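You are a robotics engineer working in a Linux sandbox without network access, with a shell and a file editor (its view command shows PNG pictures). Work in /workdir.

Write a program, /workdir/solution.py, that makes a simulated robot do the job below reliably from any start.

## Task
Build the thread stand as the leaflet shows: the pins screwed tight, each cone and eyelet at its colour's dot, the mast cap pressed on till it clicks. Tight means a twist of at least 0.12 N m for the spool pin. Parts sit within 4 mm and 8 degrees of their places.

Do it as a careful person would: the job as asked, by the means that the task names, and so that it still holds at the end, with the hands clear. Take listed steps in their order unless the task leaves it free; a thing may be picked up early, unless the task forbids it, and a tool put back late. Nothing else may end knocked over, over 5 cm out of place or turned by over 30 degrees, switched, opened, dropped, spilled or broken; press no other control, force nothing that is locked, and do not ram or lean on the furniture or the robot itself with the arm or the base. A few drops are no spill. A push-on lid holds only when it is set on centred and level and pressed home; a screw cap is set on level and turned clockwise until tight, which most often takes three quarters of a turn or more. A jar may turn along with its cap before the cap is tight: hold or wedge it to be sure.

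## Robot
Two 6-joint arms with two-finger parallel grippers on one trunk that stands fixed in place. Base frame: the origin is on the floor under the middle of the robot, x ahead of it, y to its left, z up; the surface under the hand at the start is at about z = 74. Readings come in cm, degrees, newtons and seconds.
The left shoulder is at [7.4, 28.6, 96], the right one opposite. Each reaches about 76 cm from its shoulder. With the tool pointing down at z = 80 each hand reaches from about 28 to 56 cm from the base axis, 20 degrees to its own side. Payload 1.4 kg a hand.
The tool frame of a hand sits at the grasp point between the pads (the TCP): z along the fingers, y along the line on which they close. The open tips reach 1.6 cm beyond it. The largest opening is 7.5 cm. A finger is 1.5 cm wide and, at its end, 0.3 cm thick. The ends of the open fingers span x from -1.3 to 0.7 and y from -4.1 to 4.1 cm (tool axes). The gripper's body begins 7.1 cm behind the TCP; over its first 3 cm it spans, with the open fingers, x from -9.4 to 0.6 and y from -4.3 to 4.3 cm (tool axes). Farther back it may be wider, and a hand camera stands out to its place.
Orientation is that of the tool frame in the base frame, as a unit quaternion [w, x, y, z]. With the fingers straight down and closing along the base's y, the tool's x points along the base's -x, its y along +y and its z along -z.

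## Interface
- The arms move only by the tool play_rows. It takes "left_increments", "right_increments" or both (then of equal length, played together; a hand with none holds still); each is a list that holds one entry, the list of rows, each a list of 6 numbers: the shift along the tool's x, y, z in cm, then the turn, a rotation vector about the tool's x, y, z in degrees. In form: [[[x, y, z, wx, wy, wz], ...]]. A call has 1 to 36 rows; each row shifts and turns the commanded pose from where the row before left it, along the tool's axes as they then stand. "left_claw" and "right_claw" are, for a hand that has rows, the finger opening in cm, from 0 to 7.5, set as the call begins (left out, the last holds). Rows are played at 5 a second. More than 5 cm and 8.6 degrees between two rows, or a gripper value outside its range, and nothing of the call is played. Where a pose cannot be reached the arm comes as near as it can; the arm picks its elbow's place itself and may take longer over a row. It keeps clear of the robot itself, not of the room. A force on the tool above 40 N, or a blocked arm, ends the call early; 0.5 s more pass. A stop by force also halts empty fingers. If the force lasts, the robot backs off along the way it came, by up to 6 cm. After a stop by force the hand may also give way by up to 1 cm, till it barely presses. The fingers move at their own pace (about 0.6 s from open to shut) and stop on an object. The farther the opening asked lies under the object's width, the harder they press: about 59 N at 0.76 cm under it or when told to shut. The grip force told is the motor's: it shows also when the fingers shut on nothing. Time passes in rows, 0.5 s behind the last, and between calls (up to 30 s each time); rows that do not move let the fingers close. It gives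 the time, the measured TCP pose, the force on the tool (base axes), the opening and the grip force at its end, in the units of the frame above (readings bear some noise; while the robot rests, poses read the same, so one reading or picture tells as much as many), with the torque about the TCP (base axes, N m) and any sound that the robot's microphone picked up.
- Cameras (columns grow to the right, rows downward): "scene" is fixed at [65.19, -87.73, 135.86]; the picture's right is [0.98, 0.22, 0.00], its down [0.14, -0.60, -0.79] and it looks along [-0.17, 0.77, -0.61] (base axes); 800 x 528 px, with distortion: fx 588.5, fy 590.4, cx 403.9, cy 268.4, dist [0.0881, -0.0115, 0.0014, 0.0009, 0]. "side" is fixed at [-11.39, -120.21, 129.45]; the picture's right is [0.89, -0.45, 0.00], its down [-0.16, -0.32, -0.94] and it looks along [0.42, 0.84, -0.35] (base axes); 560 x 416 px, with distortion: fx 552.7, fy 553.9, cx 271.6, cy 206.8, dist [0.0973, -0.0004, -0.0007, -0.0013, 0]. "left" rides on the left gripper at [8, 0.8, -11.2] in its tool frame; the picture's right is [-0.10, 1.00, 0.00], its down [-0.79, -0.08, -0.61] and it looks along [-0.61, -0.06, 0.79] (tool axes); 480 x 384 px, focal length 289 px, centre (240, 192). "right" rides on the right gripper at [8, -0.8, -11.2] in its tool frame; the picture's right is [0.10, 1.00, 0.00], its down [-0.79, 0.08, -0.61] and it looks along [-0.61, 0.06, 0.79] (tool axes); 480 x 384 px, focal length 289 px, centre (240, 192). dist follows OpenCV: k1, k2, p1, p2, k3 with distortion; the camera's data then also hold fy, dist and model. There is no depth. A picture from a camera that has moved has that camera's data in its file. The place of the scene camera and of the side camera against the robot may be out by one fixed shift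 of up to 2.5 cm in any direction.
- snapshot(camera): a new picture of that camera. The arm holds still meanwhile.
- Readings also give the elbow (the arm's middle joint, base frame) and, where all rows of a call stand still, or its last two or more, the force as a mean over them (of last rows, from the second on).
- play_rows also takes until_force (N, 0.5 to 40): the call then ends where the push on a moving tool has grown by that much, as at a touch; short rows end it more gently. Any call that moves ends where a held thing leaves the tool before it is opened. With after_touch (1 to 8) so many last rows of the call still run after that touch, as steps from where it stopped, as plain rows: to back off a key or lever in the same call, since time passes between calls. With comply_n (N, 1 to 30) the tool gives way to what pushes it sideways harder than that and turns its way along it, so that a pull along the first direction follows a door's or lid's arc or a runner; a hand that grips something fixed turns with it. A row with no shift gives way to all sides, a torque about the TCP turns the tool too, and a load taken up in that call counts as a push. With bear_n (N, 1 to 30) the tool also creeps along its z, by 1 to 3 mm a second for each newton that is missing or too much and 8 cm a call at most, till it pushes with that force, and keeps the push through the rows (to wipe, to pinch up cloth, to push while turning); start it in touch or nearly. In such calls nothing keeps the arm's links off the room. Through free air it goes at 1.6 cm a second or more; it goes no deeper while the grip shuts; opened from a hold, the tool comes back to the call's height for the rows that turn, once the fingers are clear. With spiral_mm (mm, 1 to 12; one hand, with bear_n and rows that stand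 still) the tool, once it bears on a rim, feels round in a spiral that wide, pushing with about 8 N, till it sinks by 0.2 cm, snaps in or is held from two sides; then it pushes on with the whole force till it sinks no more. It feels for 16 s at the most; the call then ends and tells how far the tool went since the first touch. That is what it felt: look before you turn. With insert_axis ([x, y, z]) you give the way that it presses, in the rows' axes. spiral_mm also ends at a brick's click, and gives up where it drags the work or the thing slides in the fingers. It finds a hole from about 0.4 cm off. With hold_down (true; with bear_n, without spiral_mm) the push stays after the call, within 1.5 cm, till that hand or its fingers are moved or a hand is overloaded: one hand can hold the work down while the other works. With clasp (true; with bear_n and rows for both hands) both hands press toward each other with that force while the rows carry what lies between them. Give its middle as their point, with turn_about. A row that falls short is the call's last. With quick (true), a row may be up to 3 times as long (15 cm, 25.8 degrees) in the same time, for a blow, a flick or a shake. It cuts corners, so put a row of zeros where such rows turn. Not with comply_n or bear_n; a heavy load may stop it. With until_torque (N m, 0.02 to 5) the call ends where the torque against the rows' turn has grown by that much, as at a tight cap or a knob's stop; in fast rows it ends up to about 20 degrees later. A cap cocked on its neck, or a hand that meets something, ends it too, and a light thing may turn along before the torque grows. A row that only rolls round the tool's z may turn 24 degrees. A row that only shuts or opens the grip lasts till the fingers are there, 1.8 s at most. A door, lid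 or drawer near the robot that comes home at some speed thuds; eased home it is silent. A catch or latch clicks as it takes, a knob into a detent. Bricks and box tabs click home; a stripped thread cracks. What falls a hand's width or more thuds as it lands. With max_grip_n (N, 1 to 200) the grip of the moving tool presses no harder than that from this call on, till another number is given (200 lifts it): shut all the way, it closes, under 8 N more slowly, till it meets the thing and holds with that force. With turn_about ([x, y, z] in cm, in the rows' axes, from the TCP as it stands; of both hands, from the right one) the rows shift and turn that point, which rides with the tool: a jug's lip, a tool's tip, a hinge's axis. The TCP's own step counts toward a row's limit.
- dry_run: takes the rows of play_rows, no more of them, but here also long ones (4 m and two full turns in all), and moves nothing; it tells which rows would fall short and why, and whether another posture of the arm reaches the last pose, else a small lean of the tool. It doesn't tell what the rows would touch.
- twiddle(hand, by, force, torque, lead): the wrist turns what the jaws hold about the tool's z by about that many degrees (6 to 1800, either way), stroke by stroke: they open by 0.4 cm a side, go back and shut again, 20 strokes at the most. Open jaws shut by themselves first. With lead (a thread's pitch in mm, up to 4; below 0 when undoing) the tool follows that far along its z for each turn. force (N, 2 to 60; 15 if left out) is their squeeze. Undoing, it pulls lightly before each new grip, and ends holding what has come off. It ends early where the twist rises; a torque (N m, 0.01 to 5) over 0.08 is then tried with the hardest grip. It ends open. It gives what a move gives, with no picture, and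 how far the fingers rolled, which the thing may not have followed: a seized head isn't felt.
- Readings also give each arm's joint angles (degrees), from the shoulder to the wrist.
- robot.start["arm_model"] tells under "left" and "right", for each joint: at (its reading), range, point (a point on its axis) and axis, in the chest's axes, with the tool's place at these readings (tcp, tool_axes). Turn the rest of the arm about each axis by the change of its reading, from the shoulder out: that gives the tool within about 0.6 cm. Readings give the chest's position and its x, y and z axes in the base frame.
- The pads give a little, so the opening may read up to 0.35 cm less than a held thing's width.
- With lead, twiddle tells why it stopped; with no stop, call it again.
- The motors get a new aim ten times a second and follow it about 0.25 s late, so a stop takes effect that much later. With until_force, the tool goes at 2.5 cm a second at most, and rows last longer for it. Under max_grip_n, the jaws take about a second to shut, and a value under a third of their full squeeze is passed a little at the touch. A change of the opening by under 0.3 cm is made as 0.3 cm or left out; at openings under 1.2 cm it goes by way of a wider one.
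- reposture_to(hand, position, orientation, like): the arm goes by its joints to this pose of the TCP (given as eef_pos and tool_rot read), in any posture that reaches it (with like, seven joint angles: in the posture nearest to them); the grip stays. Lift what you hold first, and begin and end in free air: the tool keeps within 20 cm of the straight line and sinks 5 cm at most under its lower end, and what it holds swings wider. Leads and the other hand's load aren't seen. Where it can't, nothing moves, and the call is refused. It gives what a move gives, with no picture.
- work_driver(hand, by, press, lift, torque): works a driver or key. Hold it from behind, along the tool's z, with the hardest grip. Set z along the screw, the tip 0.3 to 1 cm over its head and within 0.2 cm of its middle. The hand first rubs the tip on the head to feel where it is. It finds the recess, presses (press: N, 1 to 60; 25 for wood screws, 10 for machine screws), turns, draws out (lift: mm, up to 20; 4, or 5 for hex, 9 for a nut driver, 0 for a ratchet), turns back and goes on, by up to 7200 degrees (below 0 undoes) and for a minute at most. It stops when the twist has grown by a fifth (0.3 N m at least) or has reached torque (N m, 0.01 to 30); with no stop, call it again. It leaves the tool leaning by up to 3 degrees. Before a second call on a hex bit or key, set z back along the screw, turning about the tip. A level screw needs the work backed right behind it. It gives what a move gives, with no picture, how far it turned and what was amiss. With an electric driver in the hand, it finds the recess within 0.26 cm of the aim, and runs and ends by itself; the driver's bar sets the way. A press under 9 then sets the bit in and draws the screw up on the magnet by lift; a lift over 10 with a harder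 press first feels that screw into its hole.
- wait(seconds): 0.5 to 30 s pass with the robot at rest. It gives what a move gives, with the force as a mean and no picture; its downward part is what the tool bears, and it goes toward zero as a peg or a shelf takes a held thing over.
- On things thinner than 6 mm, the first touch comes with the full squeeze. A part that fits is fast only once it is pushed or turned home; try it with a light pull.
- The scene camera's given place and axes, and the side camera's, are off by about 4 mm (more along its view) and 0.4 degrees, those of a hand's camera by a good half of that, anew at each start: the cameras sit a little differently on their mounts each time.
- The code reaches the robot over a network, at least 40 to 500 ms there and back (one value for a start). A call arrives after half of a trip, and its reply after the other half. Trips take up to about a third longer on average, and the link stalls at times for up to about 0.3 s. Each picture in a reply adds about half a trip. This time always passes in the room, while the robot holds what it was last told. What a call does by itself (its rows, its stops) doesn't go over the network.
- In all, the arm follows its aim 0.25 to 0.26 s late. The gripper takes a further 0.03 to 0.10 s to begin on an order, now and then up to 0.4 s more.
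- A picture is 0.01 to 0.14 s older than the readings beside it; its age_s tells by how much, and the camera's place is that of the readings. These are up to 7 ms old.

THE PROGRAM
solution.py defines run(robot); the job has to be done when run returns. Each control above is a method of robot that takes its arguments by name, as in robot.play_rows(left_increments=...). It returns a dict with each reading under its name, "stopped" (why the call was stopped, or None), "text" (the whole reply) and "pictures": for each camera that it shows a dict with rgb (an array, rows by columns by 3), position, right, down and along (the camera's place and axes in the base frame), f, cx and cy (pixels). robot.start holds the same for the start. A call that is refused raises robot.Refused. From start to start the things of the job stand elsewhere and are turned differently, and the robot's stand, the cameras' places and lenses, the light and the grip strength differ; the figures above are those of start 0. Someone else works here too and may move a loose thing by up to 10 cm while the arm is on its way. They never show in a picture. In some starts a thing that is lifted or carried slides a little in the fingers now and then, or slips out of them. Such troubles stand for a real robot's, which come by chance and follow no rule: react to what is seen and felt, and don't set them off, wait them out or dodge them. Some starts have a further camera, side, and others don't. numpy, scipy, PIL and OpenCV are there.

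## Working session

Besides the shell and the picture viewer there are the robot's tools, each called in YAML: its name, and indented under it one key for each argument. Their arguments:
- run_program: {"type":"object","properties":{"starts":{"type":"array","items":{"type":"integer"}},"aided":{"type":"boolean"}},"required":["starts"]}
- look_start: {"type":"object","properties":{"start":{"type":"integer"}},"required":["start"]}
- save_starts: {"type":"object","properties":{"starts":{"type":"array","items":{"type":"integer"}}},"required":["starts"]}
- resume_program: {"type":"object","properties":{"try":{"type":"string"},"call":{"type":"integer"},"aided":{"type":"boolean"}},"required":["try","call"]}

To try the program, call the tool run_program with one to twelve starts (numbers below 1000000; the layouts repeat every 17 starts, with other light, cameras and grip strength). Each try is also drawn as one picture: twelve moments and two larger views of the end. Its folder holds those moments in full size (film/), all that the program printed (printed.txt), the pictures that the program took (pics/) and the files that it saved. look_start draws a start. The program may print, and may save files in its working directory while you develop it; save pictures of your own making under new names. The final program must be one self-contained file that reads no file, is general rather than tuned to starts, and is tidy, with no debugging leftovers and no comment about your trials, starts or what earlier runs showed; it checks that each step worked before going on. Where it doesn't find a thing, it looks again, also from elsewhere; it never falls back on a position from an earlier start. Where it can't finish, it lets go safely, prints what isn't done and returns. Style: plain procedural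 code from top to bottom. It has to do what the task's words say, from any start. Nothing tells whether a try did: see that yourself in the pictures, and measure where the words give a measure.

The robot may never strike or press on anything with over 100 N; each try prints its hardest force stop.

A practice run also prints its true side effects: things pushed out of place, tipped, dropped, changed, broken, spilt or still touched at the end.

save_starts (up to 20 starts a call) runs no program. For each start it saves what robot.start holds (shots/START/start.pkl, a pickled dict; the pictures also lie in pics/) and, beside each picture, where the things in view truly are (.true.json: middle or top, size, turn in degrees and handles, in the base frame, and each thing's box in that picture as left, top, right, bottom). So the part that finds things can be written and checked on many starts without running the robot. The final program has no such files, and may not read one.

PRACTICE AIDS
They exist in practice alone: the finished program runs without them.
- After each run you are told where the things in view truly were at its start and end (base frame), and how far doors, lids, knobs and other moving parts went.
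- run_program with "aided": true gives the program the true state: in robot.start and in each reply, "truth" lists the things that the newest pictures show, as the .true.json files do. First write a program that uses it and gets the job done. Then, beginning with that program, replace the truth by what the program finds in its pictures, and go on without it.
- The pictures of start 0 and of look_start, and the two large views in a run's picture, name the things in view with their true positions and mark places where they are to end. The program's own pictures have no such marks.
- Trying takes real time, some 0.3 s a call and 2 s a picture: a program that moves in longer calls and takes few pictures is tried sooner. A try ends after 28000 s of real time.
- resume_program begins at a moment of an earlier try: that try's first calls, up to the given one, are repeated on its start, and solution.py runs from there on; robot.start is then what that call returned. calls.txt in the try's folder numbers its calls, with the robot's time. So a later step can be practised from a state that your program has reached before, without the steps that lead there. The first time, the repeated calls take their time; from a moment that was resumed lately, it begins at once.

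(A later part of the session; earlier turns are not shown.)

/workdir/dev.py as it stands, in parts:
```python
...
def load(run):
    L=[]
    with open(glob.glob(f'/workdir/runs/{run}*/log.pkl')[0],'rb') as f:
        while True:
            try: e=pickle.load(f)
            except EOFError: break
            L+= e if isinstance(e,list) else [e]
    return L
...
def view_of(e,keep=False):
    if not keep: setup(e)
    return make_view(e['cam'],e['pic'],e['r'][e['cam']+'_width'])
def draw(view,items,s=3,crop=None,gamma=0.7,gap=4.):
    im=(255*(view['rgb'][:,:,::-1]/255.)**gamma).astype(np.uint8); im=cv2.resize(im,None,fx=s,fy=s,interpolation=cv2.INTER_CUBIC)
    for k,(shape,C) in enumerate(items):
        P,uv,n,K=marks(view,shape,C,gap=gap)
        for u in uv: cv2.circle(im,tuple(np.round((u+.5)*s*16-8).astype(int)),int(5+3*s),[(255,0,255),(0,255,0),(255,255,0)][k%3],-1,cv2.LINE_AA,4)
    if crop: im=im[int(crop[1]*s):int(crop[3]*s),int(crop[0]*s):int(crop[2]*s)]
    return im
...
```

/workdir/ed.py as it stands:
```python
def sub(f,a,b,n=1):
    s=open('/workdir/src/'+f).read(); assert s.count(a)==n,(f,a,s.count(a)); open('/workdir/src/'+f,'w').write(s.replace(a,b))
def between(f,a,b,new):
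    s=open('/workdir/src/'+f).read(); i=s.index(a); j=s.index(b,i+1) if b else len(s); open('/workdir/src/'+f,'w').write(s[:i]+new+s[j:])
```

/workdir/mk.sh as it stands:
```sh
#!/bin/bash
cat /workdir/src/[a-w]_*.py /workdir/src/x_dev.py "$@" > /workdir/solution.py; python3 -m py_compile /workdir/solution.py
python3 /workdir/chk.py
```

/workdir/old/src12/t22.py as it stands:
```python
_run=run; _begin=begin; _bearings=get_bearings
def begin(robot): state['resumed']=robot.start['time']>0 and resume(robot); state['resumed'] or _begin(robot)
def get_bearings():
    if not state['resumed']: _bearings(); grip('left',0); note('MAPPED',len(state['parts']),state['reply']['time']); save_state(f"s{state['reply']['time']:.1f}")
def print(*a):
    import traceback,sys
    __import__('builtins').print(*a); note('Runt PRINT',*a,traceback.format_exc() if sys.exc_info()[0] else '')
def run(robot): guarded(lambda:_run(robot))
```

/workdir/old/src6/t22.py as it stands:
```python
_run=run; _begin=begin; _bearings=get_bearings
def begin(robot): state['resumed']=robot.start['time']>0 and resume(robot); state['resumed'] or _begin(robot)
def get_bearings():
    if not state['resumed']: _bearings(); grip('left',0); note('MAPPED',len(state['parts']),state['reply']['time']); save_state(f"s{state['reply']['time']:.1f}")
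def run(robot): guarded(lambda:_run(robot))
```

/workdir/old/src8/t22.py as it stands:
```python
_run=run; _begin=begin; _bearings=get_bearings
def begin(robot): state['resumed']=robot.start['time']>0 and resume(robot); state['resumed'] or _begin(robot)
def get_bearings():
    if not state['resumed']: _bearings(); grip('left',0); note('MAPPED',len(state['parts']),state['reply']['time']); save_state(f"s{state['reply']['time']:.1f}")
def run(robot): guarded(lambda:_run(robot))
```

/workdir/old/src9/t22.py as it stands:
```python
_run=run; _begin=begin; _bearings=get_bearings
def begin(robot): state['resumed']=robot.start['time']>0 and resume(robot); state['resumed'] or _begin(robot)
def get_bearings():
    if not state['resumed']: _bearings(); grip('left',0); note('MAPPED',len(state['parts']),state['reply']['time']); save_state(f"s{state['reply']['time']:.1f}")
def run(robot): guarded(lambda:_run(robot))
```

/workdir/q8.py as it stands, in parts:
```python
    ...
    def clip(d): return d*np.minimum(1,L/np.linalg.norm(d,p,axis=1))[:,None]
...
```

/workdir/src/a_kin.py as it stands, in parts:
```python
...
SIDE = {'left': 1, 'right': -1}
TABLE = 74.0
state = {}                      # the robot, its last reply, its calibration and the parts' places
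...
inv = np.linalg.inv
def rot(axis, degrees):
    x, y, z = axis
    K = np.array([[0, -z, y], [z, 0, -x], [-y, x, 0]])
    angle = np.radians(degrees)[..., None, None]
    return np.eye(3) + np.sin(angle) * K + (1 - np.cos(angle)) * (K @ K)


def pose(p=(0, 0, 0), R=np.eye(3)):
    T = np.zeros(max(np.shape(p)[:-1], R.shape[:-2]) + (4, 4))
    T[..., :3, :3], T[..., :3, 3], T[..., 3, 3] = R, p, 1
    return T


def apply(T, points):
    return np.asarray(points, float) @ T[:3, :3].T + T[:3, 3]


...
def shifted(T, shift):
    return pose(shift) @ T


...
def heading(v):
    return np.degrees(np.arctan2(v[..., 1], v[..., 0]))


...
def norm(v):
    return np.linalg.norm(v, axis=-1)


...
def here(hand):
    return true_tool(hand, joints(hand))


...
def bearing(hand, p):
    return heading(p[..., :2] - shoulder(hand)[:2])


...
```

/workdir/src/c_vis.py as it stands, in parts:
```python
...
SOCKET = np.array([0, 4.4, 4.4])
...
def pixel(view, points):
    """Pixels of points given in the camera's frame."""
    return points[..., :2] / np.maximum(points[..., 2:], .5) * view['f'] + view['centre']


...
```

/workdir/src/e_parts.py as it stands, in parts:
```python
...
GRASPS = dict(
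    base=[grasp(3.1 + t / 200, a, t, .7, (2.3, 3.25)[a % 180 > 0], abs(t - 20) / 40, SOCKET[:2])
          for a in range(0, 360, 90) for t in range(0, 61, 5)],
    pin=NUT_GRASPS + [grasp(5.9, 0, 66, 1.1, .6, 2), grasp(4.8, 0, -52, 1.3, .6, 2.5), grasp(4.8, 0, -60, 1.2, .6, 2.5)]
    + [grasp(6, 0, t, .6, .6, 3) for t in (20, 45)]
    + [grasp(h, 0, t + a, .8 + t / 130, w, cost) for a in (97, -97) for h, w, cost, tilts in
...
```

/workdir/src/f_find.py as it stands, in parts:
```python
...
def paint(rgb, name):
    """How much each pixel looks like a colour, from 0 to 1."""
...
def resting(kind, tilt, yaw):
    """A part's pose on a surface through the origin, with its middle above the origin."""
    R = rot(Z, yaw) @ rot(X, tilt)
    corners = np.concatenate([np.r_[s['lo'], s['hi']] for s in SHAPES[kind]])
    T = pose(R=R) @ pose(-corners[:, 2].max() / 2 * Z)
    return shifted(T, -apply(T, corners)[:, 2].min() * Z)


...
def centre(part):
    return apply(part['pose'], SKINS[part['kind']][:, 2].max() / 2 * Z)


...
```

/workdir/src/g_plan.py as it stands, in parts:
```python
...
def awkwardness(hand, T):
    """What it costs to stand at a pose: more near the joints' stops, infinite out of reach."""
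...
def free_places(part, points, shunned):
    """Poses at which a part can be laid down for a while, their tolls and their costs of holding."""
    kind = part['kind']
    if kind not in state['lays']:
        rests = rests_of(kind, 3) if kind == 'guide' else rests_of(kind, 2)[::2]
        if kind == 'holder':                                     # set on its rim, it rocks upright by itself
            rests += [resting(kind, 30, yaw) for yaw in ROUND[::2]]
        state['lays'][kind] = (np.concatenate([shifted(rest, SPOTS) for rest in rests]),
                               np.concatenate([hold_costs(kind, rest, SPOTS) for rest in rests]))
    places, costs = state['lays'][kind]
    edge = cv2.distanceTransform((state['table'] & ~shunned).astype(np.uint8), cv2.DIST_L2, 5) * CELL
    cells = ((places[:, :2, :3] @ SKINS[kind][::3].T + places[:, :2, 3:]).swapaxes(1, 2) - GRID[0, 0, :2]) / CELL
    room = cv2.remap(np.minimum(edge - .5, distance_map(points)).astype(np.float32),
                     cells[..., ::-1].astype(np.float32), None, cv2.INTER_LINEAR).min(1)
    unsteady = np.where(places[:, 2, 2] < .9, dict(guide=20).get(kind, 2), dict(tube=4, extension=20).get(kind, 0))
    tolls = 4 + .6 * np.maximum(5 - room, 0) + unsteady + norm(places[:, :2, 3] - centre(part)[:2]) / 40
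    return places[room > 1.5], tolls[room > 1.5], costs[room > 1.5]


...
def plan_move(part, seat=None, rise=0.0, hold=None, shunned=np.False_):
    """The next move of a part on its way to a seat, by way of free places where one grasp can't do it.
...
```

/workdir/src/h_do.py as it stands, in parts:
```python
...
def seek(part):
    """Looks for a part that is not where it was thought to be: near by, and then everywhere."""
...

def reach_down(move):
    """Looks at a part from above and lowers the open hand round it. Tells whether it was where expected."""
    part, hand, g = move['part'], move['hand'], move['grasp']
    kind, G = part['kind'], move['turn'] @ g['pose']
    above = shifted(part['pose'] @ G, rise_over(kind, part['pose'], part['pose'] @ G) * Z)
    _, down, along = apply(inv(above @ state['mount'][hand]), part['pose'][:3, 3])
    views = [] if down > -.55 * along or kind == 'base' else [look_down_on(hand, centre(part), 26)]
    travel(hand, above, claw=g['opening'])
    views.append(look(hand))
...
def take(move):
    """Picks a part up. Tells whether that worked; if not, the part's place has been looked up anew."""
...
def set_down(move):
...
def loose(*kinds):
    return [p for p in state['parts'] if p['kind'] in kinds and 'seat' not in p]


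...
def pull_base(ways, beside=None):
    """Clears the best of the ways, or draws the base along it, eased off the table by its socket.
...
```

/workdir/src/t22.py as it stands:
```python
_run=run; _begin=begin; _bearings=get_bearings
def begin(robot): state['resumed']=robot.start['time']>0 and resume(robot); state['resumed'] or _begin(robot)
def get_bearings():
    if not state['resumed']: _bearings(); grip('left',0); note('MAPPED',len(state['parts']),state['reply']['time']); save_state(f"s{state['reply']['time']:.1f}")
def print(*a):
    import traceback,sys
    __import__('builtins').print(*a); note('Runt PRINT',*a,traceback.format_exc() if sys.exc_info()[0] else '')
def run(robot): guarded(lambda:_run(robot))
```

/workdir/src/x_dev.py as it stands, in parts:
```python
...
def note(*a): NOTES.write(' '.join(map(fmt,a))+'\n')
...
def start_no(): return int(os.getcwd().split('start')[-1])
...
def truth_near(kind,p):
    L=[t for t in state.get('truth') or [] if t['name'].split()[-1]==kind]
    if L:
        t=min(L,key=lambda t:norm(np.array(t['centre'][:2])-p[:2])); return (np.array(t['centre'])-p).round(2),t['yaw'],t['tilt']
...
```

```bash
cd /workdir && cat > src/t24.py <<'E'
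_free=free_places; _chain=best_chain; WANT={}
def free_places(*a):
    r=_free(*a); WANT['places']=r[0]; return r
def best_chain(costs,tolls,ends):
    if 'cos' in WANT: ends=2+np.flatnonzero(abs(WANT['places'][:,2,2]-WANT['cos'])<.1)
    return _chain(costs,tolls,ends)
def turn_to(part,tilt):
    for _ in range(7):
        if abs(part['pose'][2,2]-np.cos(np.radians(tilt)))<.1: break
        WANT['cos']=np.cos(np.radians(tilt)); m=plan_move(part); del WANT['cos']
        if m['cost']==np.inf: note('NO PLAN'); break
        note('move',m['cost'],m['hand'],m['grasp']['across'],centre(part).round(),part['pose'][2,2],'->',m['place'][:3,3].round(),m['place'][2,2])
        if take(m): set_down(m)
    seek(part); note('TURNED',part['kind'],tilt,part['pose'][2,2],truth_near(part['kind'],centre(part)))
def build():
    g=loose('guide')[0]; turn_to(g,180); turn_to(g,0)
    h=min(loose('holder'),key=lambda p:norm(centre(p)[:2]-[45,25])); turn_to(h,180 if start_no()%2 else 107); turn_to(h,0)
    for a in (70,-70):
        for _ in range(4):
            B=state['base']['pose'].copy(); s=apply(B,SOCKET)
            ok=pull_base({hand:[-rot(Z,bearing(hand,s)+a)[:,0]*7] for hand in SIDE})
            note('PULLED',ok,(state['base']['pose']-B)[:2,3],heading((inv(B)@state['base']['pose'])[:,0]))
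            if not ok or norm((state['base']['pose']-B)[:2,3])>1: break
E
./mk.sh src/t22.py src/t24.py
```

```text
undefined: {}
unused: []
```

run_program:
  starts: [160,161]
  aided: true

```text
start 160: the program ran to its end; ended at 638 s after 361 calls; force stops 0; side effects: none; picture: runs/058_start160/film.png
truly, at the start (base frame, cm): thread stand base middle [47.7, -8.0, 76.2], turned -94.0 degrees; cone holder middle [56.4, 23.2, 76.2], turned -176.0 degrees; thread cone middle [60.0, -47.0, 79.5], turned 135.0 degrees; cone holder middle [30.7, 24.5, 76.2], turned -80.0 degrees; thread cone middle [41.2, -44.5, 79.5], turned -11.0 degrees; cone holder middle [51.7, 36.3, 76.2], turned 179.0 degrees; thread cone middle [53.9, -36.0, 79.5], turned 13.0 degrees; cone holder middle [61.7, -11.5, 76.2], turned -70.0 degrees; thread cone middle [45.4, -31.2, 79.5], turned -75.0 degrees; mast tube middle [29.8, -38.3, 81.0], turned -66.0 degrees; mast extension middle [32.4, -44.2, 81.1], turned -66.0 degrees; thread guide middle [30.1, -12.0, 74.7], turned -124.0 degrees; spool pin middle [33.3, 5.7, 74.7], turned -40.0 degrees; spool pin middle [27.6, 14.5, 74.7], turned 40.0 degrees; spool pin middle [37.2, 13.6, 74.7], turned 2.0 degrees; spool pin middle [33.1, 35.1, 74.7], turned 25.0 degrees
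truly, at the end (base frame, cm): thread stand base middle [45.2, -9.9, 76.2], turned -99.0 degrees; cone holder middle [42.1, 21.2, 76.2], turned -132.0 degrees; thread cone middle [60.0, -47.0, 79.5], turned 135.0 degrees; cone holder middle [30.7, 24.5, 76.2], turned -80.0 degrees; thread cone middle [41.2, -44.5, 79.5], turned -11.0 degrees; cone holder middle [51.7, 36.3, 76.2], turned 179.0 degrees; thread cone middle [53.7, -36.1, 79.5], turned 15.0 degrees; cone holder middle [61.7, -11.5, 76.2], turned -70.0 degrees; thread cone middle [51.1, 18.4, 79.5], turned -8.0 degrees; mast tube middle [29.8, -38.3, 81.0], turned -66.0 degrees; mast extension middle [32.4, -44.2, 81.1], turned -66.0 degrees; thread guide middle [43.2, 44.8, 74.7], turned -90.0 degrees; spool pin middle [33.3, 5.7, 74.7], turned -40.0 degrees; spool pin middle [27.6, 14.5, 74.7], turned 40.0 degrees; spool pin middle [37.2, 13.6, 74.7], turned 2.0 degrees; spool pin middle [33.1, 35.1, 74.7], turned 25.0 degrees
Not done: 4 x pin, 4 x holder, 4 x cone, 1 x tube, 1 x extension, 1 x guide, 1 x cap

start 161: the program ran to its end; ended at 602 s after 331 calls; force stops 0; side effects: none; picture: runs/058_start161/film.png
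truly, at the start (base frame, cm): thread stand base middle [54.1, -18.2, 76.2], turned 76.0 degrees; cone holder middle [38.6, 5.1, 76.2], turned 75.0 degrees; thread cone middle [74.9, -45.0, 79.5], turned -2.0 degrees; cone holder middle [72.7, 11.2, 76.2], turned 140.0 degrees; thread cone middle [61.0, -51.0, 79.5], turned 125.0 degrees; cone holder middle [44.3, 32.9, 76.2], turned -126.0 degrees; thread cone middle [60.2, -41.4, 79.5], turned 94.0 degrees; cone holder middle [62.2, 6.1, 76.2], turned -135.0 degrees; thread cone middle [47.6, -47.8, 79.5], turned -126.0 degrees; mast tube middle [35.1, -43.3, 81.0], turned -97.0 degrees; mast extension middle [34.3, -49.6, 81.1], turned -97.0 degrees; thread guide middle [34.9, -14.0, 74.7], turned -94.0 degrees; spool pin middle [48.4, 4.2, 74.7], turned -24.0 degrees; spool pin middle [46.5, 18.6, 74.7], turned -88.0 degrees; spool pin middle [37.2, 17.1, 74.7], turned -168.0 degrees; spool pin middle [30.8, 29.9, 74.7], turned -146.0 degrees
truly, at the end (base frame, cm): thread stand base middle [54.1, -18.2, 76.2], turned 76.0 degrees; cone holder middle [38.6, 5.1, 76.2], turned 75.0 degrees; thread cone middle [74.9, -45.0, 79.5], turned -2.0 degrees; cone holder middle [72.7, 11.2, 76.2], turned 140.0 degrees; thread cone middle [61.0, -51.0, 79.5], turned 125.0 degrees; cone holder middle [44.3, 32.9, 76.2], turned -126.0 degrees; thread cone middle [60.2, -41.4, 79.5], turned 94.0 degrees; cone holder middle [62.2, 6.1, 76.2], turned -135.0 degrees; thread cone middle [47.6, -47.8, 79.5], turned -126.0 degrees; mast tube middle [35.1, -43.3, 81.0], turned -97.0 degrees; mast extension middle [34.3, -49.6, 81.1], turned -97.0 degrees; thread guide middle [53.6, 42.6, 74.7], turned 15.0 degrees; spool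 pin middle [48.4, 4.2, 74.7], turned -24.0 degrees; spool pin middle [46.5, 18.6, 74.7], turned -88.0 degrees; spool pin middle [37.2, 17.1, 74.7], turned -168.0 degrees; spool pin middle [30.8, 29.9, 74.7], turned -146.0 degrees
Held up: attempt to get argmin of an empty sequence
Held up: attempt to get argmin of an empty sequence
Held up: attempt to get argmin of an empty sequence
Not done: 4 x pin, 4 x holder, 4 x cone, 1 x tube, 1 x extension, 1 x guide, 1 x cap
```

```bash
cd /workdir && for s in 160 161; do echo == $s; grep -E "^move|^take|TURNED|PULL|^pull|DROP|^spot|BLOCK|NO PLAN| held| pulled| set|!!" runs/058_start$s/notes.txt | cut -c1-150 | head -$((s==160?62:30)); done
```

```text
== 160
move 67.16 right 1.46 [ 31. -12.  75.] 1.00 -> [40. 28. 75.] -0.00
take guide right 1 [ 0.11 -0.06 -0.02  0.   -0.17] 0.68
 held [-0.01 -0.01 -0.02 -0.06 -0.15 -0.11] 0.92
 set [-0.    0.06  0.05] F=[ -9 -10   4] M=[-0.04, -0.04, -0.01] w=1.29 g=46
move 30.18 left 1.46 [40. 27. 75.] -0.00 -> [44. 32. 75.] -1.00
take guide left 1 [-0.06  0.07 -0.16 -0.1  -0.  ] 0.67
 held [-0.08 -0.01  0.07  0.84 -0.64 -0.37] 0.90
 set [ 0.   -0.01 -0.07] F=[-4 -1  3] M=[0.03, -0.03, 0.07] w=1.29 g=46
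spot guide [([43.9, 31.4, 74.7], -1.0, 0.61), ([43.5, 31.4, 74.9], -0.0, 0.33), ([42.2, 31.4, 74.7], 1.0, 0.22)]
TURNED guide 180 -1.00 (array([-0.72, -0.2 , -0.01]), 90.0, 180)
move 42.22 left 1.46 [44. 31. 75.] -1.00 -> [44. 44. 75.] -0.00
take guide left 1 [0.03 0.04 0.07 0.   0.09] 0.58
 held [ 0.12  0.01 -0.02 -0.21  1.3   0.04] 0.90
 set [ 0.12  0.03 -0.09] F=[-3  0  1] M=[0.02, 0.03, 0.0] w=1.29 g=45
move 10.96 left 1.46 [44. 45. 75.] -0.00 -> [44. 45. 74.] 1.00
take guide left 1 [ 0.14  0.02  0.3   2.33 -0.  ] 0.45
 held [ 0.09 -0.01  0.21  0.85  0.25 -0.75] 0.82
 set [-0.04  0.03  0.06] F=[-2 -2  4] M=[-0.01, 0.03, 0.04] w=1.29 g=44
spot guide [([44.0, 45.0, 74.7], 1.0, 0.61), ([44.0, 44.9, 74.9], -0.0, 0.33), ([41.8, 45.1, 74.7], -1.0, 0.19)]
TURNED guide 0 1.00 (array([-0.82, -0.23, -0.01]), -90.0, 0)
move 19.15 left 3.50 [57. 23. 76.] 1.00 -> [44. 24. 75.] 0.87
take holder left 1 [-0.07  0.03 -0.01 -0.    0.  ] 0.60
 held [ 0.04 -0.03 -0.01 -0.02  0.12  0.07] 0.89
 set [ 0.12 -0.02  0.01] F=[0 1 0] M=[0.03, 0.03, -0.01] w=3.63 g=31
move 19.99 left 3.50 [44. 24. 76.] 1.00 -> [43. 22. 75.] 0.87
take holder left 1 [-0.6   0.69 -0.05  0.   -0.  ] 0.59
 held [ 0.04 -0.    0.04  0.49 -0.07 -0.18] 0.93
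 set [ 0.16 -0.05 -0.07] F=[-2  0  3] M=[0.01, 0.06, -0.02] w=3.59 g=31
move 19.99 left 3.50 [43. 22. 76.] 1.00 -> [43. 22. 75.] 0.87
take holder left 1 [-0.46  1.03 -0.07 -0.   -0.  ] 0.60
 held [-0.02 -0.02 -0.02  0.03 -0.02  0.01] 0.95
 set [ 0.08 -0.06  0.05] F=[0 0 1] M=[-0.02, 0.02, 0.02] w=3.63 g=31
move 19.99 left 3.50 [43. 22. 76.] 1.00 -> [43. 22. 75.] 0.87
take holder left 1 [-0.88 -0.62 -0.07 -0.   -0.  ] 0.59
 held [-0.02 -0.01  0.   -0.09 -0.06  0.07] 0.92
 set [ 0.17 -0.04  0.05] F=[0 0 0] M=[0.0, 0.04, -0.03] w=3.63 g=26
move 19.99 left 3.50 [43. 22. 76.] 1.00 -> [43. 22. 75.] 0.87
take holder left 1 [ 0.66 -0.64 -0.05 -0.    0.  ] 0.56
 held [-0.01 -0.03 -0.03 -0.01 -0.03  0.07] 0.92
 set [ 0.16 -0.04 -0.05] F=[-1  1  2] M=[-0.03, 0.04, 0.0] w=3.63 g=26
move 19.99 left 3.50 [43. 22. 76.] 1.00 -> [43. 22. 75.] 0.87
take holder left 1 [-0.07  0.02 -0.08 -0.    0.  ] 0.59
 held [ 0.09 -0.02 -0.08 -0.32  0.19  0.21] 0.94
 set [ 0.2  -0.01 -0.04] F=[ 5 -1 -1] M=[0.02, 0.05, 0.0] w=3.63 g=27
move 19.99 left 3.50 [43. 22. 76.] 1.00 -> [43. 22. 75.] 0.87
take holder left 1 [-0.33 -0.6  -0.05 -0.    0.  ] 0.59
 held [ 0.05 -0.03 -0.01 -0.12 -0.11  0.13] 0.92
 set [ 0.02 -0.   -0.01] F=[1 0 2] M=[0.0, 0.0, 0.04] w=3.59 g=26
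spot holder [([42.5, 21.4, 76.2], 1.0, 0.54), ([41.0, 21.1, 76.2], -1.0, 0.3), ([42.6, 21.1, 76.1], -0.3, 0.28)]
TURNED holder 107 1.00 (array([-0.39, -0.2 ,  0.01]), -132.0, 0)
spot holder [([42.5, 21.4, 76.2], 1.0, 0.52), ([41.0, 21.0, 76.2], -1.0, 0.31), ([42.7, 21.1, 76.1], -0.3, 0.26)]
TURNED holder 0 1.00 (array([-0.4 , -0.16,  0.01]), -132.0, 0)
pull 2.41 right 3.25 [ 0.63 -6.97 -0.  ] ['cone', 'cone'] -4.00
take cone right 2 [ 0.1  -0.13 -0.02 -0.    0.  ] 0.68
 held [ 0.12  0.   -0.3   0.27  0.4  -0.01] 0.83
 set [0.36 0.16 0.15] F=[-4 -4  8] M=[0.0, 0.02, 0.05] w=4.52 g=18
PULLED True [0. 0.] -0.00
pull 0.47 right 3.25 [ 0.63 -6.97 -0.  ] ['cone'] -4.00
take cone right 2 [ 0.12  0.09 -0.   -0.    0.  ] 0.65
  !! 494.40 {'stopped': 'stopped in row 1 (right hand): the held thing left the tool; the commanded pose is now the measured one', 'stopped in row 1 (
DROPPED cone [ 54.15 -36.3   78.34] F=[-3  0  0] M=[-0.06, -0.1, 0.0] w=2.65 g=19
spot cone [([54.1, -36.1, 79.5], 1.0, 0.65), ([56.8, -37.7, 76.4], -0.1, 0.28), ([56.8, -34.6, 76.4], -0.1, 0.24)]
== 161
move 70.09 right 1.84 [ 35. -14.  75.] 1.00 -> [ 40. -18.  74.] 1.00
take guide right 1 [ 0.1  -0.05 -0.04 -0.   -0.08] 0.63
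 held [ 0.05  0.05 -0.1  -0.35  0.08  0.17] 0.85
 set [ 0.23 -0.01  0.04] F=[-5  0  3] M=[-0.19, 0.08, -0.02] w=1.73 g=39
move 64.20 left 1.46 [ 40. -18.  75.] 1.00 -> [48. 41. 75.] -0.00
take guide left 1 [-0.28  0.32 -0.04 -0.    0.67] 0.60
 held [ 0.02 -0.01 -0.06 -0.03  0.09  0.05] 0.81
 set [ 0.03 -0.12  0.04] F=[2 0 2] M=[0.08, 0.06, -0.06] w=1.29 g=40
move 30.93 left 1.46 [48. 41. 75.] -0.00 -> [53. 36. 75.] -1.00
take guide left 1 [ 0.04  0.05  0.2   0.25 -0.  ] 0.64
 held [ 0.03 -0.    0.25  0.15  0.32  0.28] 0.82
 set [-0.11  0.18 -0.  ] F=[-1  0  4] M=[0.01, 0.1, -0.01] w=1.29 g=40
spot guide [([53.0, 36.3, 74.7], -1.0, 0.6), ([52.6, 36.5, 74.9], -0.0, 0.29), ([51.5, 35.9, 74.7], 1.0, 0.25)]
TURNED guide 180 -1.00 (array([-0.47, -0.25, -0.01]), 105.0, 180)
move 43.58 left 1.46 [53. 36. 75.] -1.00 -> [53. 44. 75.] -0.00
take guide left 1 [-0.07  0.03  0.13 -0.   -0.25] 0.57
 held [-0.06  0.01  0.08  0.03  0.81 -0.09] 0.80
 set [ 0.17  0.2  -0.06] F=[-4  1  2] M=[0.0, 0.01, 0.0] w=1.29 g=40
move 12.07 left 1.46 [53. 45. 75.] -0.00 -> [53. 36. 74.] 1.00
take guide left 1 [ 0.73 -0.01 -1.27  2.02  0.  ] 0.47
move 13.22 left 1.46 [54. 44. 75.] -0.00 -> [53. 36. 74.] 1.00
take guide left 1 [ 0.1   0.01 -0.2   0.16 -0.  ] 0.49
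DROPPED guide [54.37 43.07 74.81] F=[1 0 0] M=[-0.01, 0.02, 0.02] w=0.0 g=43
spot guide [([53.9, 43.2, 74.7], 1.0, 0.6), ([53.4, 43.2, 74.9], 0.0, 0.37), ([54.0, 42.6, 74.7], -1.0, 0.24)]
spot guide [([53.9, 43.3, 74.7], 1.0, 0.6), ([52.2, 42.9, 74.9], 0.0, 0.36), ([53.6, 42.8, 74.7], -1.0, 0.29)]
TURNED guide 0 1.00 (array([-0.08, -0.52, -0.01]), 13.0, 0)
move 65.07 left 1.46 [54. 43. 75.] 1.00 -> [53. 44. 75.] -0.00
take guide left 1 [-0.03 -0.16 -0.14 -0.    0.67] 0.61
 held [-0.05 -0.    0.23 -0.09  1.73  0.1 ] 0.68
 set [-0.01 -0.06  0.18] F=[0 0 2] M=[-0.07, 0.03, -0.02] w=1.29 g=40
```

```bash
cd /workdir && grep -E "PULL|^pull|DROP| pulled| lifted|^take base" runs/058_start160/notes.txt | cut -c1-150 | tail -14; cat > e1.py <<'E'
from ed import *
sub('g_plan.py',"""    return places[room > 1.5], tolls[room > 1.5], costs[room > 1.5]
""","""    free = (room > 1.5) & ((part['pose'][2, 2] < .5) | (abs(places[:, 2, 2] - .7) > .2))
    return places[free], tolls[free], costs[free]
""")
sub('g_plan.py',"""        if kind == 'holder':                                     # set on its rim, it rocks upright by itself
""","""        if kind == 'holder':                            # a fallen one is set on its rim and rocks upright by itself
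""")
E
python3 e1.py; sed -i "s/    g=loose('guide')\[0\]; turn_to(g,180); turn_to(g,0)//; s/turn_to(h,180 if start_no()%2 else 107); turn_to(h,0)/turn_to(h,107); turn_to(h,0); turn_to(h,107); ENDWISE(h); turn_to(h,0); c=loose('cap')[0]; turn_to(c,90); ENDWISE(c); turn_to(c,0); return/" src/t24.py; cat >> src/t24.py <<'E'
def ENDWISE(p):
    k=p['kind']; G=GRASPS[k]; GRASPS[k]=G[-2:]; state['lays'].pop(k,0)
    WANT['cos']=p['pose'][2,2]; m=plan_move(p); del WANT['cos']; note('move ENDWISE',m['cost'])
    if m['cost']<np.inf and take(m): set_down(m)
    GRASPS[k]=G; state['lays'].pop(k,0)
E
./mk.sh src/t22.py src/t24.py
```

```text
pull -1.53 right 3.25 [ 0.63 -6.97 -0.  ] [] -4.00
take base right 1 [ 0.06 -0.04  0.03 -0.    0.11] 0.58
 lifted [-0.23  0.12  1.22] F=[  8   4 -16] M=[-0.07, 0.01, 0.01] w=3.31 g=52
 pulled [-0.06 -6.36  1.48] F=[ -8   2 -13] M=[-0.56, 0.23, -0.3] w=3.31 g=52
PULLED True [ 0.19 -5.93] -5.18
pull 2.34 right 3.25 [-4.35  5.49 -0.  ] ['cone', 'cap'] -4.00
PULLED True [0. 0.] -0.00
pull 0.34 right 3.25 [-4.35  5.49 -0.  ] ['cap'] -4.00
PULLED True [0. 0.] -0.00
pull -1.66 right 3.25 [-4.35  5.49 -0.  ] [] -4.00
take base right 1 [ 0.07 -0.03 -0.   -0.    0.14] 0.57
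 lifted [-0.16  0.13  1.26] F=[ 14   8 -17] M=[-0.59, 0.19, -0.13] w=3.31 g=52
 pulled [-3.5   4.64  1.65] F=[ 10  -4 -13] M=[0.69, 0.02, 0.02] w=3.31 g=52
PULLED True [-2.77  4.11] -0.36
undefined: {}
unused: []
```

run_program:
  starts: [160,161]
  aided: true

```text
start 160: the program ran to its end; ended at 301 s after 148 calls; force stops 0; side effects: none; picture: runs/059_start160/film.png
truly, at the start (base frame, cm): thread stand base middle [47.7, -8.0, 76.2], turned -94.0 degrees; cone holder middle [56.4, 23.2, 76.2], turned -176.0 degrees; thread cone middle [60.0, -47.0, 79.5], turned 135.0 degrees; cone holder middle [30.7, 24.5, 76.2], turned -80.0 degrees; thread cone middle [41.2, -44.5, 79.5], turned -11.0 degrees; cone holder middle [51.7, 36.3, 76.2], turned 179.0 degrees; thread cone middle [53.9, -36.0, 79.5], turned 13.0 degrees; cone holder middle [61.7, -11.5, 76.2], turned -70.0 degrees; thread cone middle [45.4, -31.2, 79.5], turned -75.0 degrees; mast tube middle [29.8, -38.3, 81.0], turned -66.0 degrees; mast extension middle [32.4, -44.2, 81.1], turned -66.0 degrees; thread guide middle [30.1, -12.0, 74.7], turned -124.0 degrees; spool pin middle [33.3, 5.7, 74.7], turned -40.0 degrees; spool pin middle [27.6, 14.5, 74.7], turned 40.0 degrees; spool pin middle [37.2, 13.6, 74.7], turned 2.0 degrees; spool pin middle [33.1, 35.1, 74.7], turned 25.0 degrees
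truly, at the end (base frame, cm): thread stand base middle [47.7, -8.0, 76.2], turned -94.0 degrees; cone holder middle [56.4, 23.2, 76.2], turned -176.0 degrees; thread cone middle [60.0, -47.0, 79.5], turned 135.0 degrees; cone holder middle [30.7, 24.5, 76.2], turned -80.0 degrees; thread cone middle [41.2, -44.5, 79.5], turned -11.0 degrees; cone holder middle [51.7, 36.3, 76.2], turned 179.0 degrees; thread cone middle [53.9, -36.0, 79.5], turned 13.0 degrees; cone holder middle [61.7, -11.5, 76.2], turned -70.0 degrees; thread cone middle [45.4, -31.2, 79.5], turned -75.0 degrees; mast tube middle [29.8, -38.3, 81.0], turned -66.0 degrees; mast extension middle [32.4, -44.2, 81.1], turned -66.0 degrees; thread guide middle [30.1, -12.0, 74.7], turned -124.0 degrees; spool pin middle [33.3, 5.7, 74.7], turned -40.0 degrees; spool pin middle [27.6, 14.5, 74.7], turned 40.0 degrees; spool pin middle [37.2, 13.6, 74.7], turned 2.0 degrees; spool pin middle [33.1, 35.1, 74.7], turned 25.0 degrees
Not done: 4 x pin, 4 x holder, 4 x cone, 1 x tube, 1 x extension, 1 x guide, 1 x cap

start 161: the program ran to its end; ended at 264 s after 142 calls; force stops 0; side effects: none; picture: runs/059_start161/film.png
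truly, at the start (base frame, cm): thread stand base middle [54.1, -18.2, 76.2], turned 76.0 degrees; cone holder middle [38.6, 5.1, 76.2], turned 75.0 degrees; thread cone middle [74.9, -45.0, 79.5], turned -2.0 degrees; cone holder middle [72.7, 11.2, 76.2], turned 140.0 degrees; thread cone middle [61.0, -51.0, 79.5], turned 125.0 degrees; cone holder middle [44.3, 32.9, 76.2], turned -126.0 degrees; thread cone middle [60.2, -41.4, 79.5], turned 94.0 degrees; cone holder middle [62.2, 6.1, 76.2], turned -135.0 degrees; thread cone middle [47.6, -47.8, 79.5], turned -126.0 degrees; mast tube middle [35.1, -43.3, 81.0], turned -97.0 degrees; mast extension middle [34.3, -49.6, 81.1], turned -97.0 degrees; thread guide middle [34.9, -14.0, 74.7], turned -94.0 degrees; spool pin middle [48.4, 4.2, 74.7], turned -24.0 degrees; spool pin middle [46.5, 18.6, 74.7], turned -88.0 degrees; spool pin middle [37.2, 17.1, 74.7], turned -168.0 degrees; spool pin middle [30.8, 29.9, 74.7], turned -146.0 degrees
truly, at the end (base frame, cm): thread stand base middle [54.1, -18.2, 76.2], turned 76.0 degrees; cone holder middle [38.6, 5.1, 76.2], turned 75.0 degrees; thread cone middle [74.9, -45.0, 79.5], turned -2.0 degrees; cone holder middle [72.7, 11.2, 76.2], turned 140.0 degrees; thread cone middle [61.0, -51.0, 79.5], turned 125.0 degrees; cone holder middle [44.3, 32.9, 76.2], turned -126.0 degrees; thread cone middle [60.2, -41.4, 79.5], turned 94.0 degrees; cone holder middle [62.2, 6.1, 76.2], turned -135.0 degrees; thread cone middle [47.6, -47.8, 79.5], turned -126.0 degrees; mast tube middle [35.1, -43.3, 81.0], turned -97.0 degrees; mast extension middle [34.3, -49.6, 81.1], turned -97.0 degrees; thread guide middle [34.9, -14.0, 74.7], turned -94.0 degrees; spool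 pin middle [48.4, 4.2, 74.7], turned -24.0 degrees; spool pin middle [46.5, 18.6, 74.7], turned -88.0 degrees; spool pin middle [37.2, 17.1, 74.7], turned -168.0 degrees; spool pin middle [30.8, 29.9, 74.7], turned -146.0 degrees
Not done: 4 x pin, 4 x holder, 4 x cone, 1 x tube, 1 x extension, 1 x guide, 1 x cap
```

```bash
cd /workdir && grep -E "^move|^take|TURNED|DROP|^spot|BLOCK|NO PLAN|!!" runs/059_start16[01]/notes.txt | cut -c18-160 | head -50
```

```text
/notes.txt:NO PLAN
/notes.txt:spot holder [([56.7, 23.4, 76.2], 1.0, 0.54), ([58.1, 24.5, 76.1], -0.3, 0.25), ([57.4, 22.0, 76.1], -0.3, 0.24)]
/notes.txt:TURNED holder 107 1.00 (array([-0.33, -0.16,  0.01]), -176.0, 0)
/notes.txt:spot holder [([56.7, 23.3, 76.2], 1.0, 0.55), ([58.0, 22.0, 76.1], -0.3, 0.26), ([58.1, 24.4, 76.1], -0.3, 0.25)]
/notes.txt:TURNED holder 0 1.00 (array([-0.33, -0.06,  0.01]), -176.0, 0)
/notes.txt:NO PLAN
/notes.txt:spot holder [([56.7, 23.3, 76.2], 1.0, 0.54), ([57.4, 22.0, 76.1], -0.3, 0.26), ([58.1, 24.3, 76.1], -0.3, 0.25)]
/notes.txt:TURNED holder 107 1.00 (array([-0.31, -0.1 ,  0.01]), -176.0, 0)
/notes.txt:move ENDWISE inf
/notes.txt:spot holder [([56.7, 23.4, 76.2], 1.0, 0.53), ([57.5, 22.0, 76.1], -0.3, 0.25), ([58.1, 24.5, 76.1], -0.3, 0.24)]
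/notes.txt:TURNED holder 0 1.00 (array([-0.33, -0.17,  0.01]), -176.0, 0)
/notes.txt:move 14.42 right 1.84 [ 36. -27.  75.] 1.00 -> [ 36. -17.  75.] 0.00
/notes.txt:take cap right 1 [-0.25 -0.04  0.01 -0.    0.  ] 0.75
/notes.txt:spot cap [([35.0, -17.7, 74.9], -0.0, 0.65), ([34.8, -17.8, 75.1], -1.0, 0.61), ([34.9, -17.8, 74.7], 1.0, 0.6)]
/notes.txt:TURNED cap 90 -0.00 None
/notes.txt:move ENDWISE 13.29
/notes.txt:take cap left 1 [-0.03 -0.02  0.18 -7.32 -0.  ] 0.45
/notes.txt:move 12.49 right 1.84 [ 35. -18.  75.] 0.00 -> [ 35. -27.  74.] 1.00
/notes.txt:take cap right 1 [-0.22  0.16 -0.48  2.88  0.  ] 0.77
/notes.txt:spot cap [([35.3, -23.5, 75.1], -1.0, 0.75), ([35.4, -23.5, 74.7], 1.0, 0.75), ([35.5, -23.3, 74.9], -0.0, 0.63)]
/notes.txt:TURNED cap 0 -1.00 None
/notes.txt:NO PLAN
/notes.txt:spot holder [([44.2, 32.9, 76.2], 1.0, 0.54), ([43.0, 32.0, 76.2], -1.0, 0.29), ([45.7, 31.6, 76.1], -0.3, 0.27)]
/notes.txt:TURNED holder 107 1.00 (array([0.09, 0.01, 0.01]), -126.0, 0)
/notes.txt:spot holder [([44.2, 32.9, 76.2], 1.0, 0.54), ([42.9, 32.0, 76.2], -1.0, 0.28), ([45.8, 31.6, 76.1], -0.3, 0.28)]
/notes.txt:TURNED holder 0 1.00 (array([ 0.06, -0.  ,  0.01]), -126.0, 0)
/notes.txt:NO PLAN
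/notes.txt:spot holder [([44.2, 32.9, 76.2], 1.0, 0.55), ([42.9, 32.0, 76.2], -1.0, 0.28), ([45.8, 31.6, 76.1], -0.3, 0.28)]
/notes.txt:TURNED holder 107 1.00 (array([ 0.06, -0.01,  0.01]), -126.0, 0)
/notes.txt:move ENDWISE inf
/notes.txt:spot holder [([44.2, 33.0, 76.2], 1.0, 0.54), ([42.9, 32.0, 76.2], -1.0, 0.28), ([45.8, 31.6, 76.1], -0.3, 0.27)]
/notes.txt:TURNED holder 0 1.00 (array([ 0.07, -0.07,  0.01]), -126.0, 0)
/notes.txt:move 14.44 right 1.84 [ 37. -36.  75.] 1.00 -> [ 39. -28.  75.] 0.00
/notes.txt:take cap right 1 [-0.11  0.01  0.03 -0.   -0.  ] 0.76
/notes.txt:spot cap [([39.8, -27.2, 74.9], -0.0, 0.59), ([39.8, -27.0, 74.9], 0.0, 0.59), ([39.7, -27.0, 74.7], 1.0, 0.57)]
/notes.txt:TURNED cap 90 -0.00 None
/notes.txt:move ENDWISE 12.77
/notes.txt:take cap right 1 [  0.27   0.     1.87 -12.     0.  ] 0.03
/notes.txt:spot cap [([41.0, -21.8, 74.7], 1.0, 0.56), ([41.0, -21.8, 75.1], -1.0, 0.56), ([41.1, -21.9, 74.9], -0.0, 0.55)]
/notes.txt:move 14.11 left 1.84 [ 41. -22.  75.] -0.00 -> [35. 22. 74.] 1.00
/notes.txt:take cap left 1 [ 0.09  0.04 -0.58  6.27 -0.  ] 0.71
/notes.txt:spot cap [([35.0, 22.5, 74.7], 1.0, 0.76), ([35.0, 22.5, 75.1], -1.0, 0.75), ([35.2, 22.5, 74.9], -0.0, 0.61)]
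/notes.txt:TURNED cap 0 1.00 None
```

```bash
cd /workdir && sed -n '/^def right_way_round/,/^def /p' src/f_find.py; cat > q61.py <<'E'
from dev import *
ims=[]
for run in sys.argv[1:]:
    L=load(run); on=False
    for i,e in enumerate(L):
        caps=[p for p in e['parts'] if p['kind']=='cap']
        if not caps: continue
        on|=e['tag']=='reach_down'
        if not on: continue
        v=view_of(e); m=cv2.blur(paint(v['rgb'],'orange'),(13,13)); c=caps[0]
        u0=pixel(v,apply(inv(v['eye']),centre(c) if 'held' not in c else (here(e['cam'])@c['held'])[:3,3]))
        yy,xx=np.mgrid[:384,:480]; m*=np.hypot(xx-u0[0],yy-u0[1])<110
        y,x=np.unravel_index(m.argmax(),m.shape); x,y=np.clip(x,36,444),np.clip(y,36,348)
        im=draw(v,[],s=2.5,crop=(x-36,y-36,x+36,y+36),gamma=1).copy(); cv2.putText(im,f"{run[-3:]}/{i} {e['tag'][:7]} {c['pose'][2,2]:.0f}",(2,12),0,.45,(255,0,0),1); ims.append(im)
c=7; ims+=[ims[0]*0]*(-len(ims)%c)
cv2.imwrite('v/a.png',np.vstack([np.hstack(ims[i:i+c]) for i in range(0,len(ims),c)]))
E
python3 q61.py 059_start160 059_start161
```

```text
def right_way_round(views, T):
    """How well the views agree that a cap at this pose has its dark hole at the one end and none at the other."""
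    ring = rot(Z, np.array(ROUND))[:, :, 0]
    agreement = 1
    for view in views:
        eye = apply(inv(T), view['eye'][:3, 3]) - .9 * Z
        if abs(eye[2]) > .45 * norm(eye):
            circles = [apply(T, r * ring + 1.8 * (eye[2] > 0) * Z) for r in (.1, .58)]
            middle, round_it = sample(view, view['rgb'][..., 0], circles)
            hole = np.clip((.92 - middle.mean() / (np.median(round_it) + 1)) / .15, 0, 1)
            agreement *= 1 - .3 * abs(hole - (eye[2] < 0))
    return agreement


def resting(kind, tilt, yaw):Traceback (most recent call last):
  File "/workdir/q61.py", line 10, in <module>
    v=view_of(e); m=cv2.blur(paint(v['rgb'],'orange'),(13,13)); c=caps[0]
                             ~~~~~^^^^^^^^^^^^^^^^^^^
  File "/workdir/src/f_find.py", line 23, in paint
    return np.exp(-.5 * (wrap(hue - middle) / spread) ** 2) * np.clip((vivid - least) / .15, 0, 1)
                         ~~~~^^^^^^^^^^^^^^
  File "/workdir/src/a_kin.py", line 62, in wrap
    return (degrees + 180) % 360 - 180
           ~~~~~~~~~~~~~~~~^~~~~
OverflowError: Python integer 360 out of bounds for uint8
```

```bash
cd /workdir && sed -i "s/paint(v\['rgb'\],'orange')/paint(v['rgb'].astype(np.float32),'orange')/" q61.py && python3 q61.py 059_start160 059_start161
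```

```text
(no output)
```

View /workdir/v/a.png

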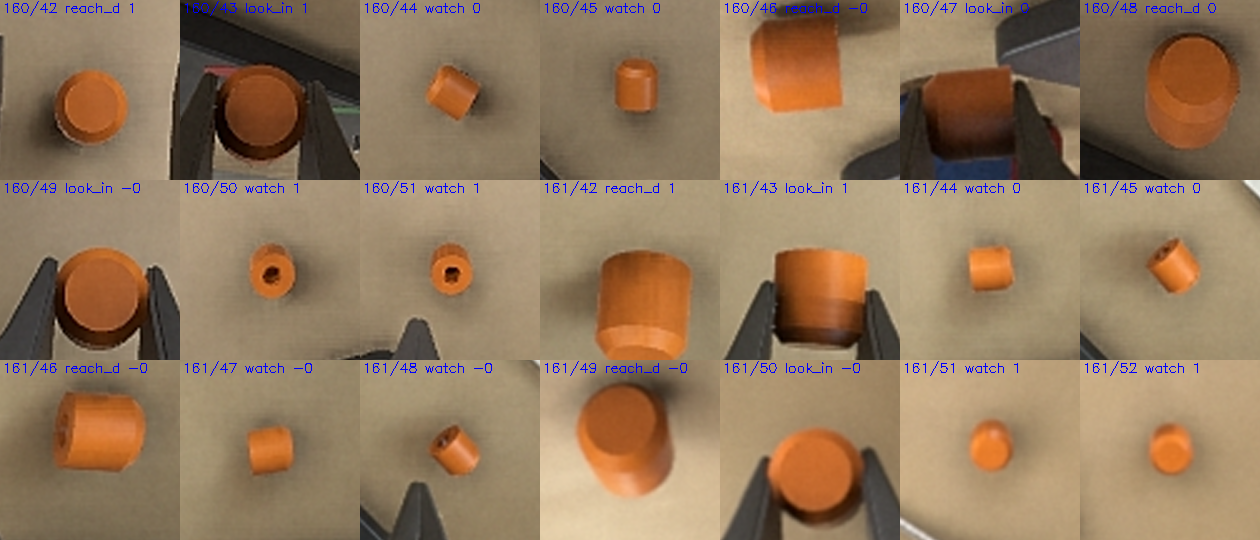

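```bash
cd /workdir && grep -E "^ set|^ held" runs/059_start160/notes.txt | cut -c1-120; cat >> src/t24.py <<'E'
def topple(h):
    m=plan_move(h); g=GRASPS['holder'][5]; hand='left'; c=centre(h)
    m.update(hand=hand,grasp=g,turn=pose(R=rot(Z,bearing(hand,c)-heading(h['pose'][:,0]))))
    m['place']=shifted(resting('holder',80,bearing(hand,c)+90),[m['place'][0,3],m['place'][1,3],TABLE])
    for a in (0,90,-90,120,-120):
        P=shifted(resting('holder',80,bearing(hand,c)+90+a),[c[0],c[1],TABLE])@pose(R=rot(Z,-90))
        if np.isfinite(awkwardness(hand,P@g['pose'])+awkwardness(hand,shifted(P,4*Z)@g['pose'])): break
    m['place']=P; note('move TOPPLE',a)
    if take(m): set_down(m)
    seek(h); note('TURNED',h['pose'][2,2],truth_near('holder',centre(h)))
def build():
    h=min(loose('holder'),key=lambda p:norm(centre(p)[:2]-[45,35])); topple(h); turn_to(h,0); topple(h); ENDWISE(h); turn_to(h,0)
E
./mk.sh src/t22.py src/t24.py
```

```text
 held [-0.05  0.   -0.04 -0.07 -0.23 -0.04] 0.87
 set [-0.07  0.1   0.04] F=[-5  0  4] M=[-0.07, -0.21, -0.06] w=1.79 g=52
 held [ 0.02 -0.02  0.03  0.16  0.12 -0.11] 0.85
 set [-0.07  0.05  0.08] F=[-2  2  1] M=[0.08, 0.03, -0.07] w=1.76 g=52
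 held [-0.71  0.02  1.11 -0.19 11.37 -0.08] 0.89
 set [-0.03  0.08 -0.11] F=[0 0 2] M=[-0.01, 0.0, 0.03] w=1.79 g=52
undefined: {}
unused: []
```

run_program:
  starts: [161]
  aided: true

```text
start 161: the program ran to its end; ended at 303 s after 169 calls; force stops 0; side effects: none; picture: runs/060_start161/film.png
truly, at the start (base frame, cm): thread stand base middle [54.1, -18.2, 76.2], turned 76.0 degrees; cone holder middle [38.6, 5.1, 76.2], turned 75.0 degrees; thread cone middle [74.9, -45.0, 79.5], turned -2.0 degrees; cone holder middle [72.7, 11.2, 76.2], turned 140.0 degrees; thread cone middle [61.0, -51.0, 79.5], turned 125.0 degrees; cone holder middle [44.3, 32.9, 76.2], turned -126.0 degrees; thread cone middle [60.2, -41.4, 79.5], turned 94.0 degrees; cone holder middle [62.2, 6.1, 76.2], turned -135.0 degrees; thread cone middle [47.6, -47.8, 79.5], turned -126.0 degrees; mast tube middle [35.1, -43.3, 81.0], turned -97.0 degrees; mast extension middle [34.3, -49.6, 81.1], turned -97.0 degrees; thread guide middle [34.9, -14.0, 74.7], turned -94.0 degrees; spool pin middle [48.4, 4.2, 74.7], turned -24.0 degrees; spool pin middle [46.5, 18.6, 74.7], turned -88.0 degrees; spool pin middle [37.2, 17.1, 74.7], turned -168.0 degrees; spool pin middle [30.8, 29.9, 74.7], turned -146.0 degrees
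truly, at the end (base frame, cm): thread stand base middle [54.1, -18.2, 76.2], turned 76.0 degrees; cone holder middle [38.6, 5.1, 76.2], turned 75.0 degrees; thread cone middle [74.9, -45.0, 79.5], turned -2.0 degrees; cone holder middle [72.7, 11.2, 76.2], turned 140.0 degrees; thread cone middle [61.0, -51.0, 79.5], turned 125.0 degrees; cone holder middle [43.5, 31.3, 76.2], turned -88.0 degrees; thread cone middle [60.2, -41.4, 79.5], turned 94.0 degrees; cone holder middle [62.2, 6.1, 76.2], turned -135.0 degrees; thread cone middle [47.6, -47.8, 79.5], turned -126.0 degrees; mast tube middle [35.1, -43.3, 81.0], turned -97.0 degrees; mast extension middle [34.3, -49.6, 81.1], turned -97.0 degrees; thread guide middle [34.9, -14.0, 74.7], turned -94.0 degrees; spool pin middle [48.4, 4.2, 74.7], turned -24.0 degrees; spool pin middle [46.5, 18.6, 74.7], turned -88.0 degrees; spool pin middle [37.2, 17.1, 74.7], turned -168.0 degrees; spool pin middle [30.8, 29.9, 74.7], turned -146.0 degrees
Not done: 4 x pin, 4 x holder, 4 x cone, 1 x tube, 1 x extension, 1 x guide, 1 x cap
```

```bash
cd /workdir && grep -E "^move|^take|TURNED|DROP|^spot|BLOCK|NO PLAN|!!|^ held|^ set" runs/060_start161/notes.txt | cut -c1-140 | head -50
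```

```text
move TOPPLE 90
take holder left 1 [ 0.04 -0.12 -0.13  0.   -0.  ] 0.55
 held [-0.1   0.01  0.05  0.1   0.07 -0.12] 0.81
 set [ 0.02 -0.14  0.09] F=[ 0 -1  1] M=[0.04, 0.08, -0.04] w=3.63 g=29
spot holder [([44.9, 32.9, 76.1], -0.3, 0.51), ([45.3, 32.3, 76.1], -0.3, 0.33), ([46.6, 33.0, 76.1], -0.3, 0.28)]
TURNED -0.30 (array([-0.21, -0.05, -0.13]), 14.0, 107)
move 15.94 left 3.50 [45. 33. 76.] -0.30 -> [43. 32. 75.] 0.87
take holder left 1 [-0.05 -0.06 -0.02  2.24 -0.7 ] 0.61
 held [-0.11 -0.01  0.09 -0.09 -0.06  0.49] 0.56
 set [-0.22  0.04 -0.07] F=[-1  0  3] M=[0.01, 0.09, 0.05] w=3.52 g=27
spot holder [([42.4, 30.9, 76.2], 1.0, 0.55), ([41.0, 30.2, 76.2], -1.0, 0.29), ([43.9, 29.5, 76.1], -0.3, 0.24)]
TURNED holder 0 1.00 (array([-0.3 , -0.06,  0.01]), -90.0, 0)
move TOPPLE 90
take holder left 1 [-0.11 -0.09 -0.13  0.    0.  ] 0.54
 held [-0.08  0.    0.03 -0.03 -0.05 -0.01] 0.83
 set [ 0.18  0.14 -0.2 ] F=[0 0 0] M=[0.01, 0.04, 0.01] w=3.54 g=26
spot holder [([42.7, 31.1, 76.1], -0.3, 0.55), ([43.4, 30.9, 76.1], -0.3, 0.29), ([44.1, 31.4, 76.2], 1.0, 0.24)]
TURNED -0.30 (array([-0.27,  0.13, -0.03]), -1.0, 107)
move ENDWISE 17.64
take holder left 1 [ 0.18  0.04  0.22 -1.24  0.38] 0.49
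 held [ 0.07 -0.    0.22 -0.36  0.2   0.32] 0.75
 set [-0.03  0.06 -0.09] F=[ 0 -1  2] M=[0.03, 0.04, 0.01] w=4.39 g=30
move 16.02 left 3.50 [44. 31. 76.] -0.30 -> [43. 32. 75.] 0.87
take holder left 1 [ 0.06  0.07 -0.1  -1.37 -0.44] 0.61
 held [-0.08 -0.    0.14  0.02 -0.11  0.02] 0.68
 set [ 0.   -0.14 -0.19] F=[0 0 2] M=[0.03, 0.04, 0.03] w=3.45 g=27
spot holder [([43.7, 31.3, 76.2], 1.0, 0.53), ([42.4, 30.5, 76.2], -1.0, 0.29), ([45.1, 30.0, 76.1], -0.3, 0.27)]
TURNED holder 0 1.00 (array([-0.2 ,  0.02,  0.01]), -88.0, 0)
```

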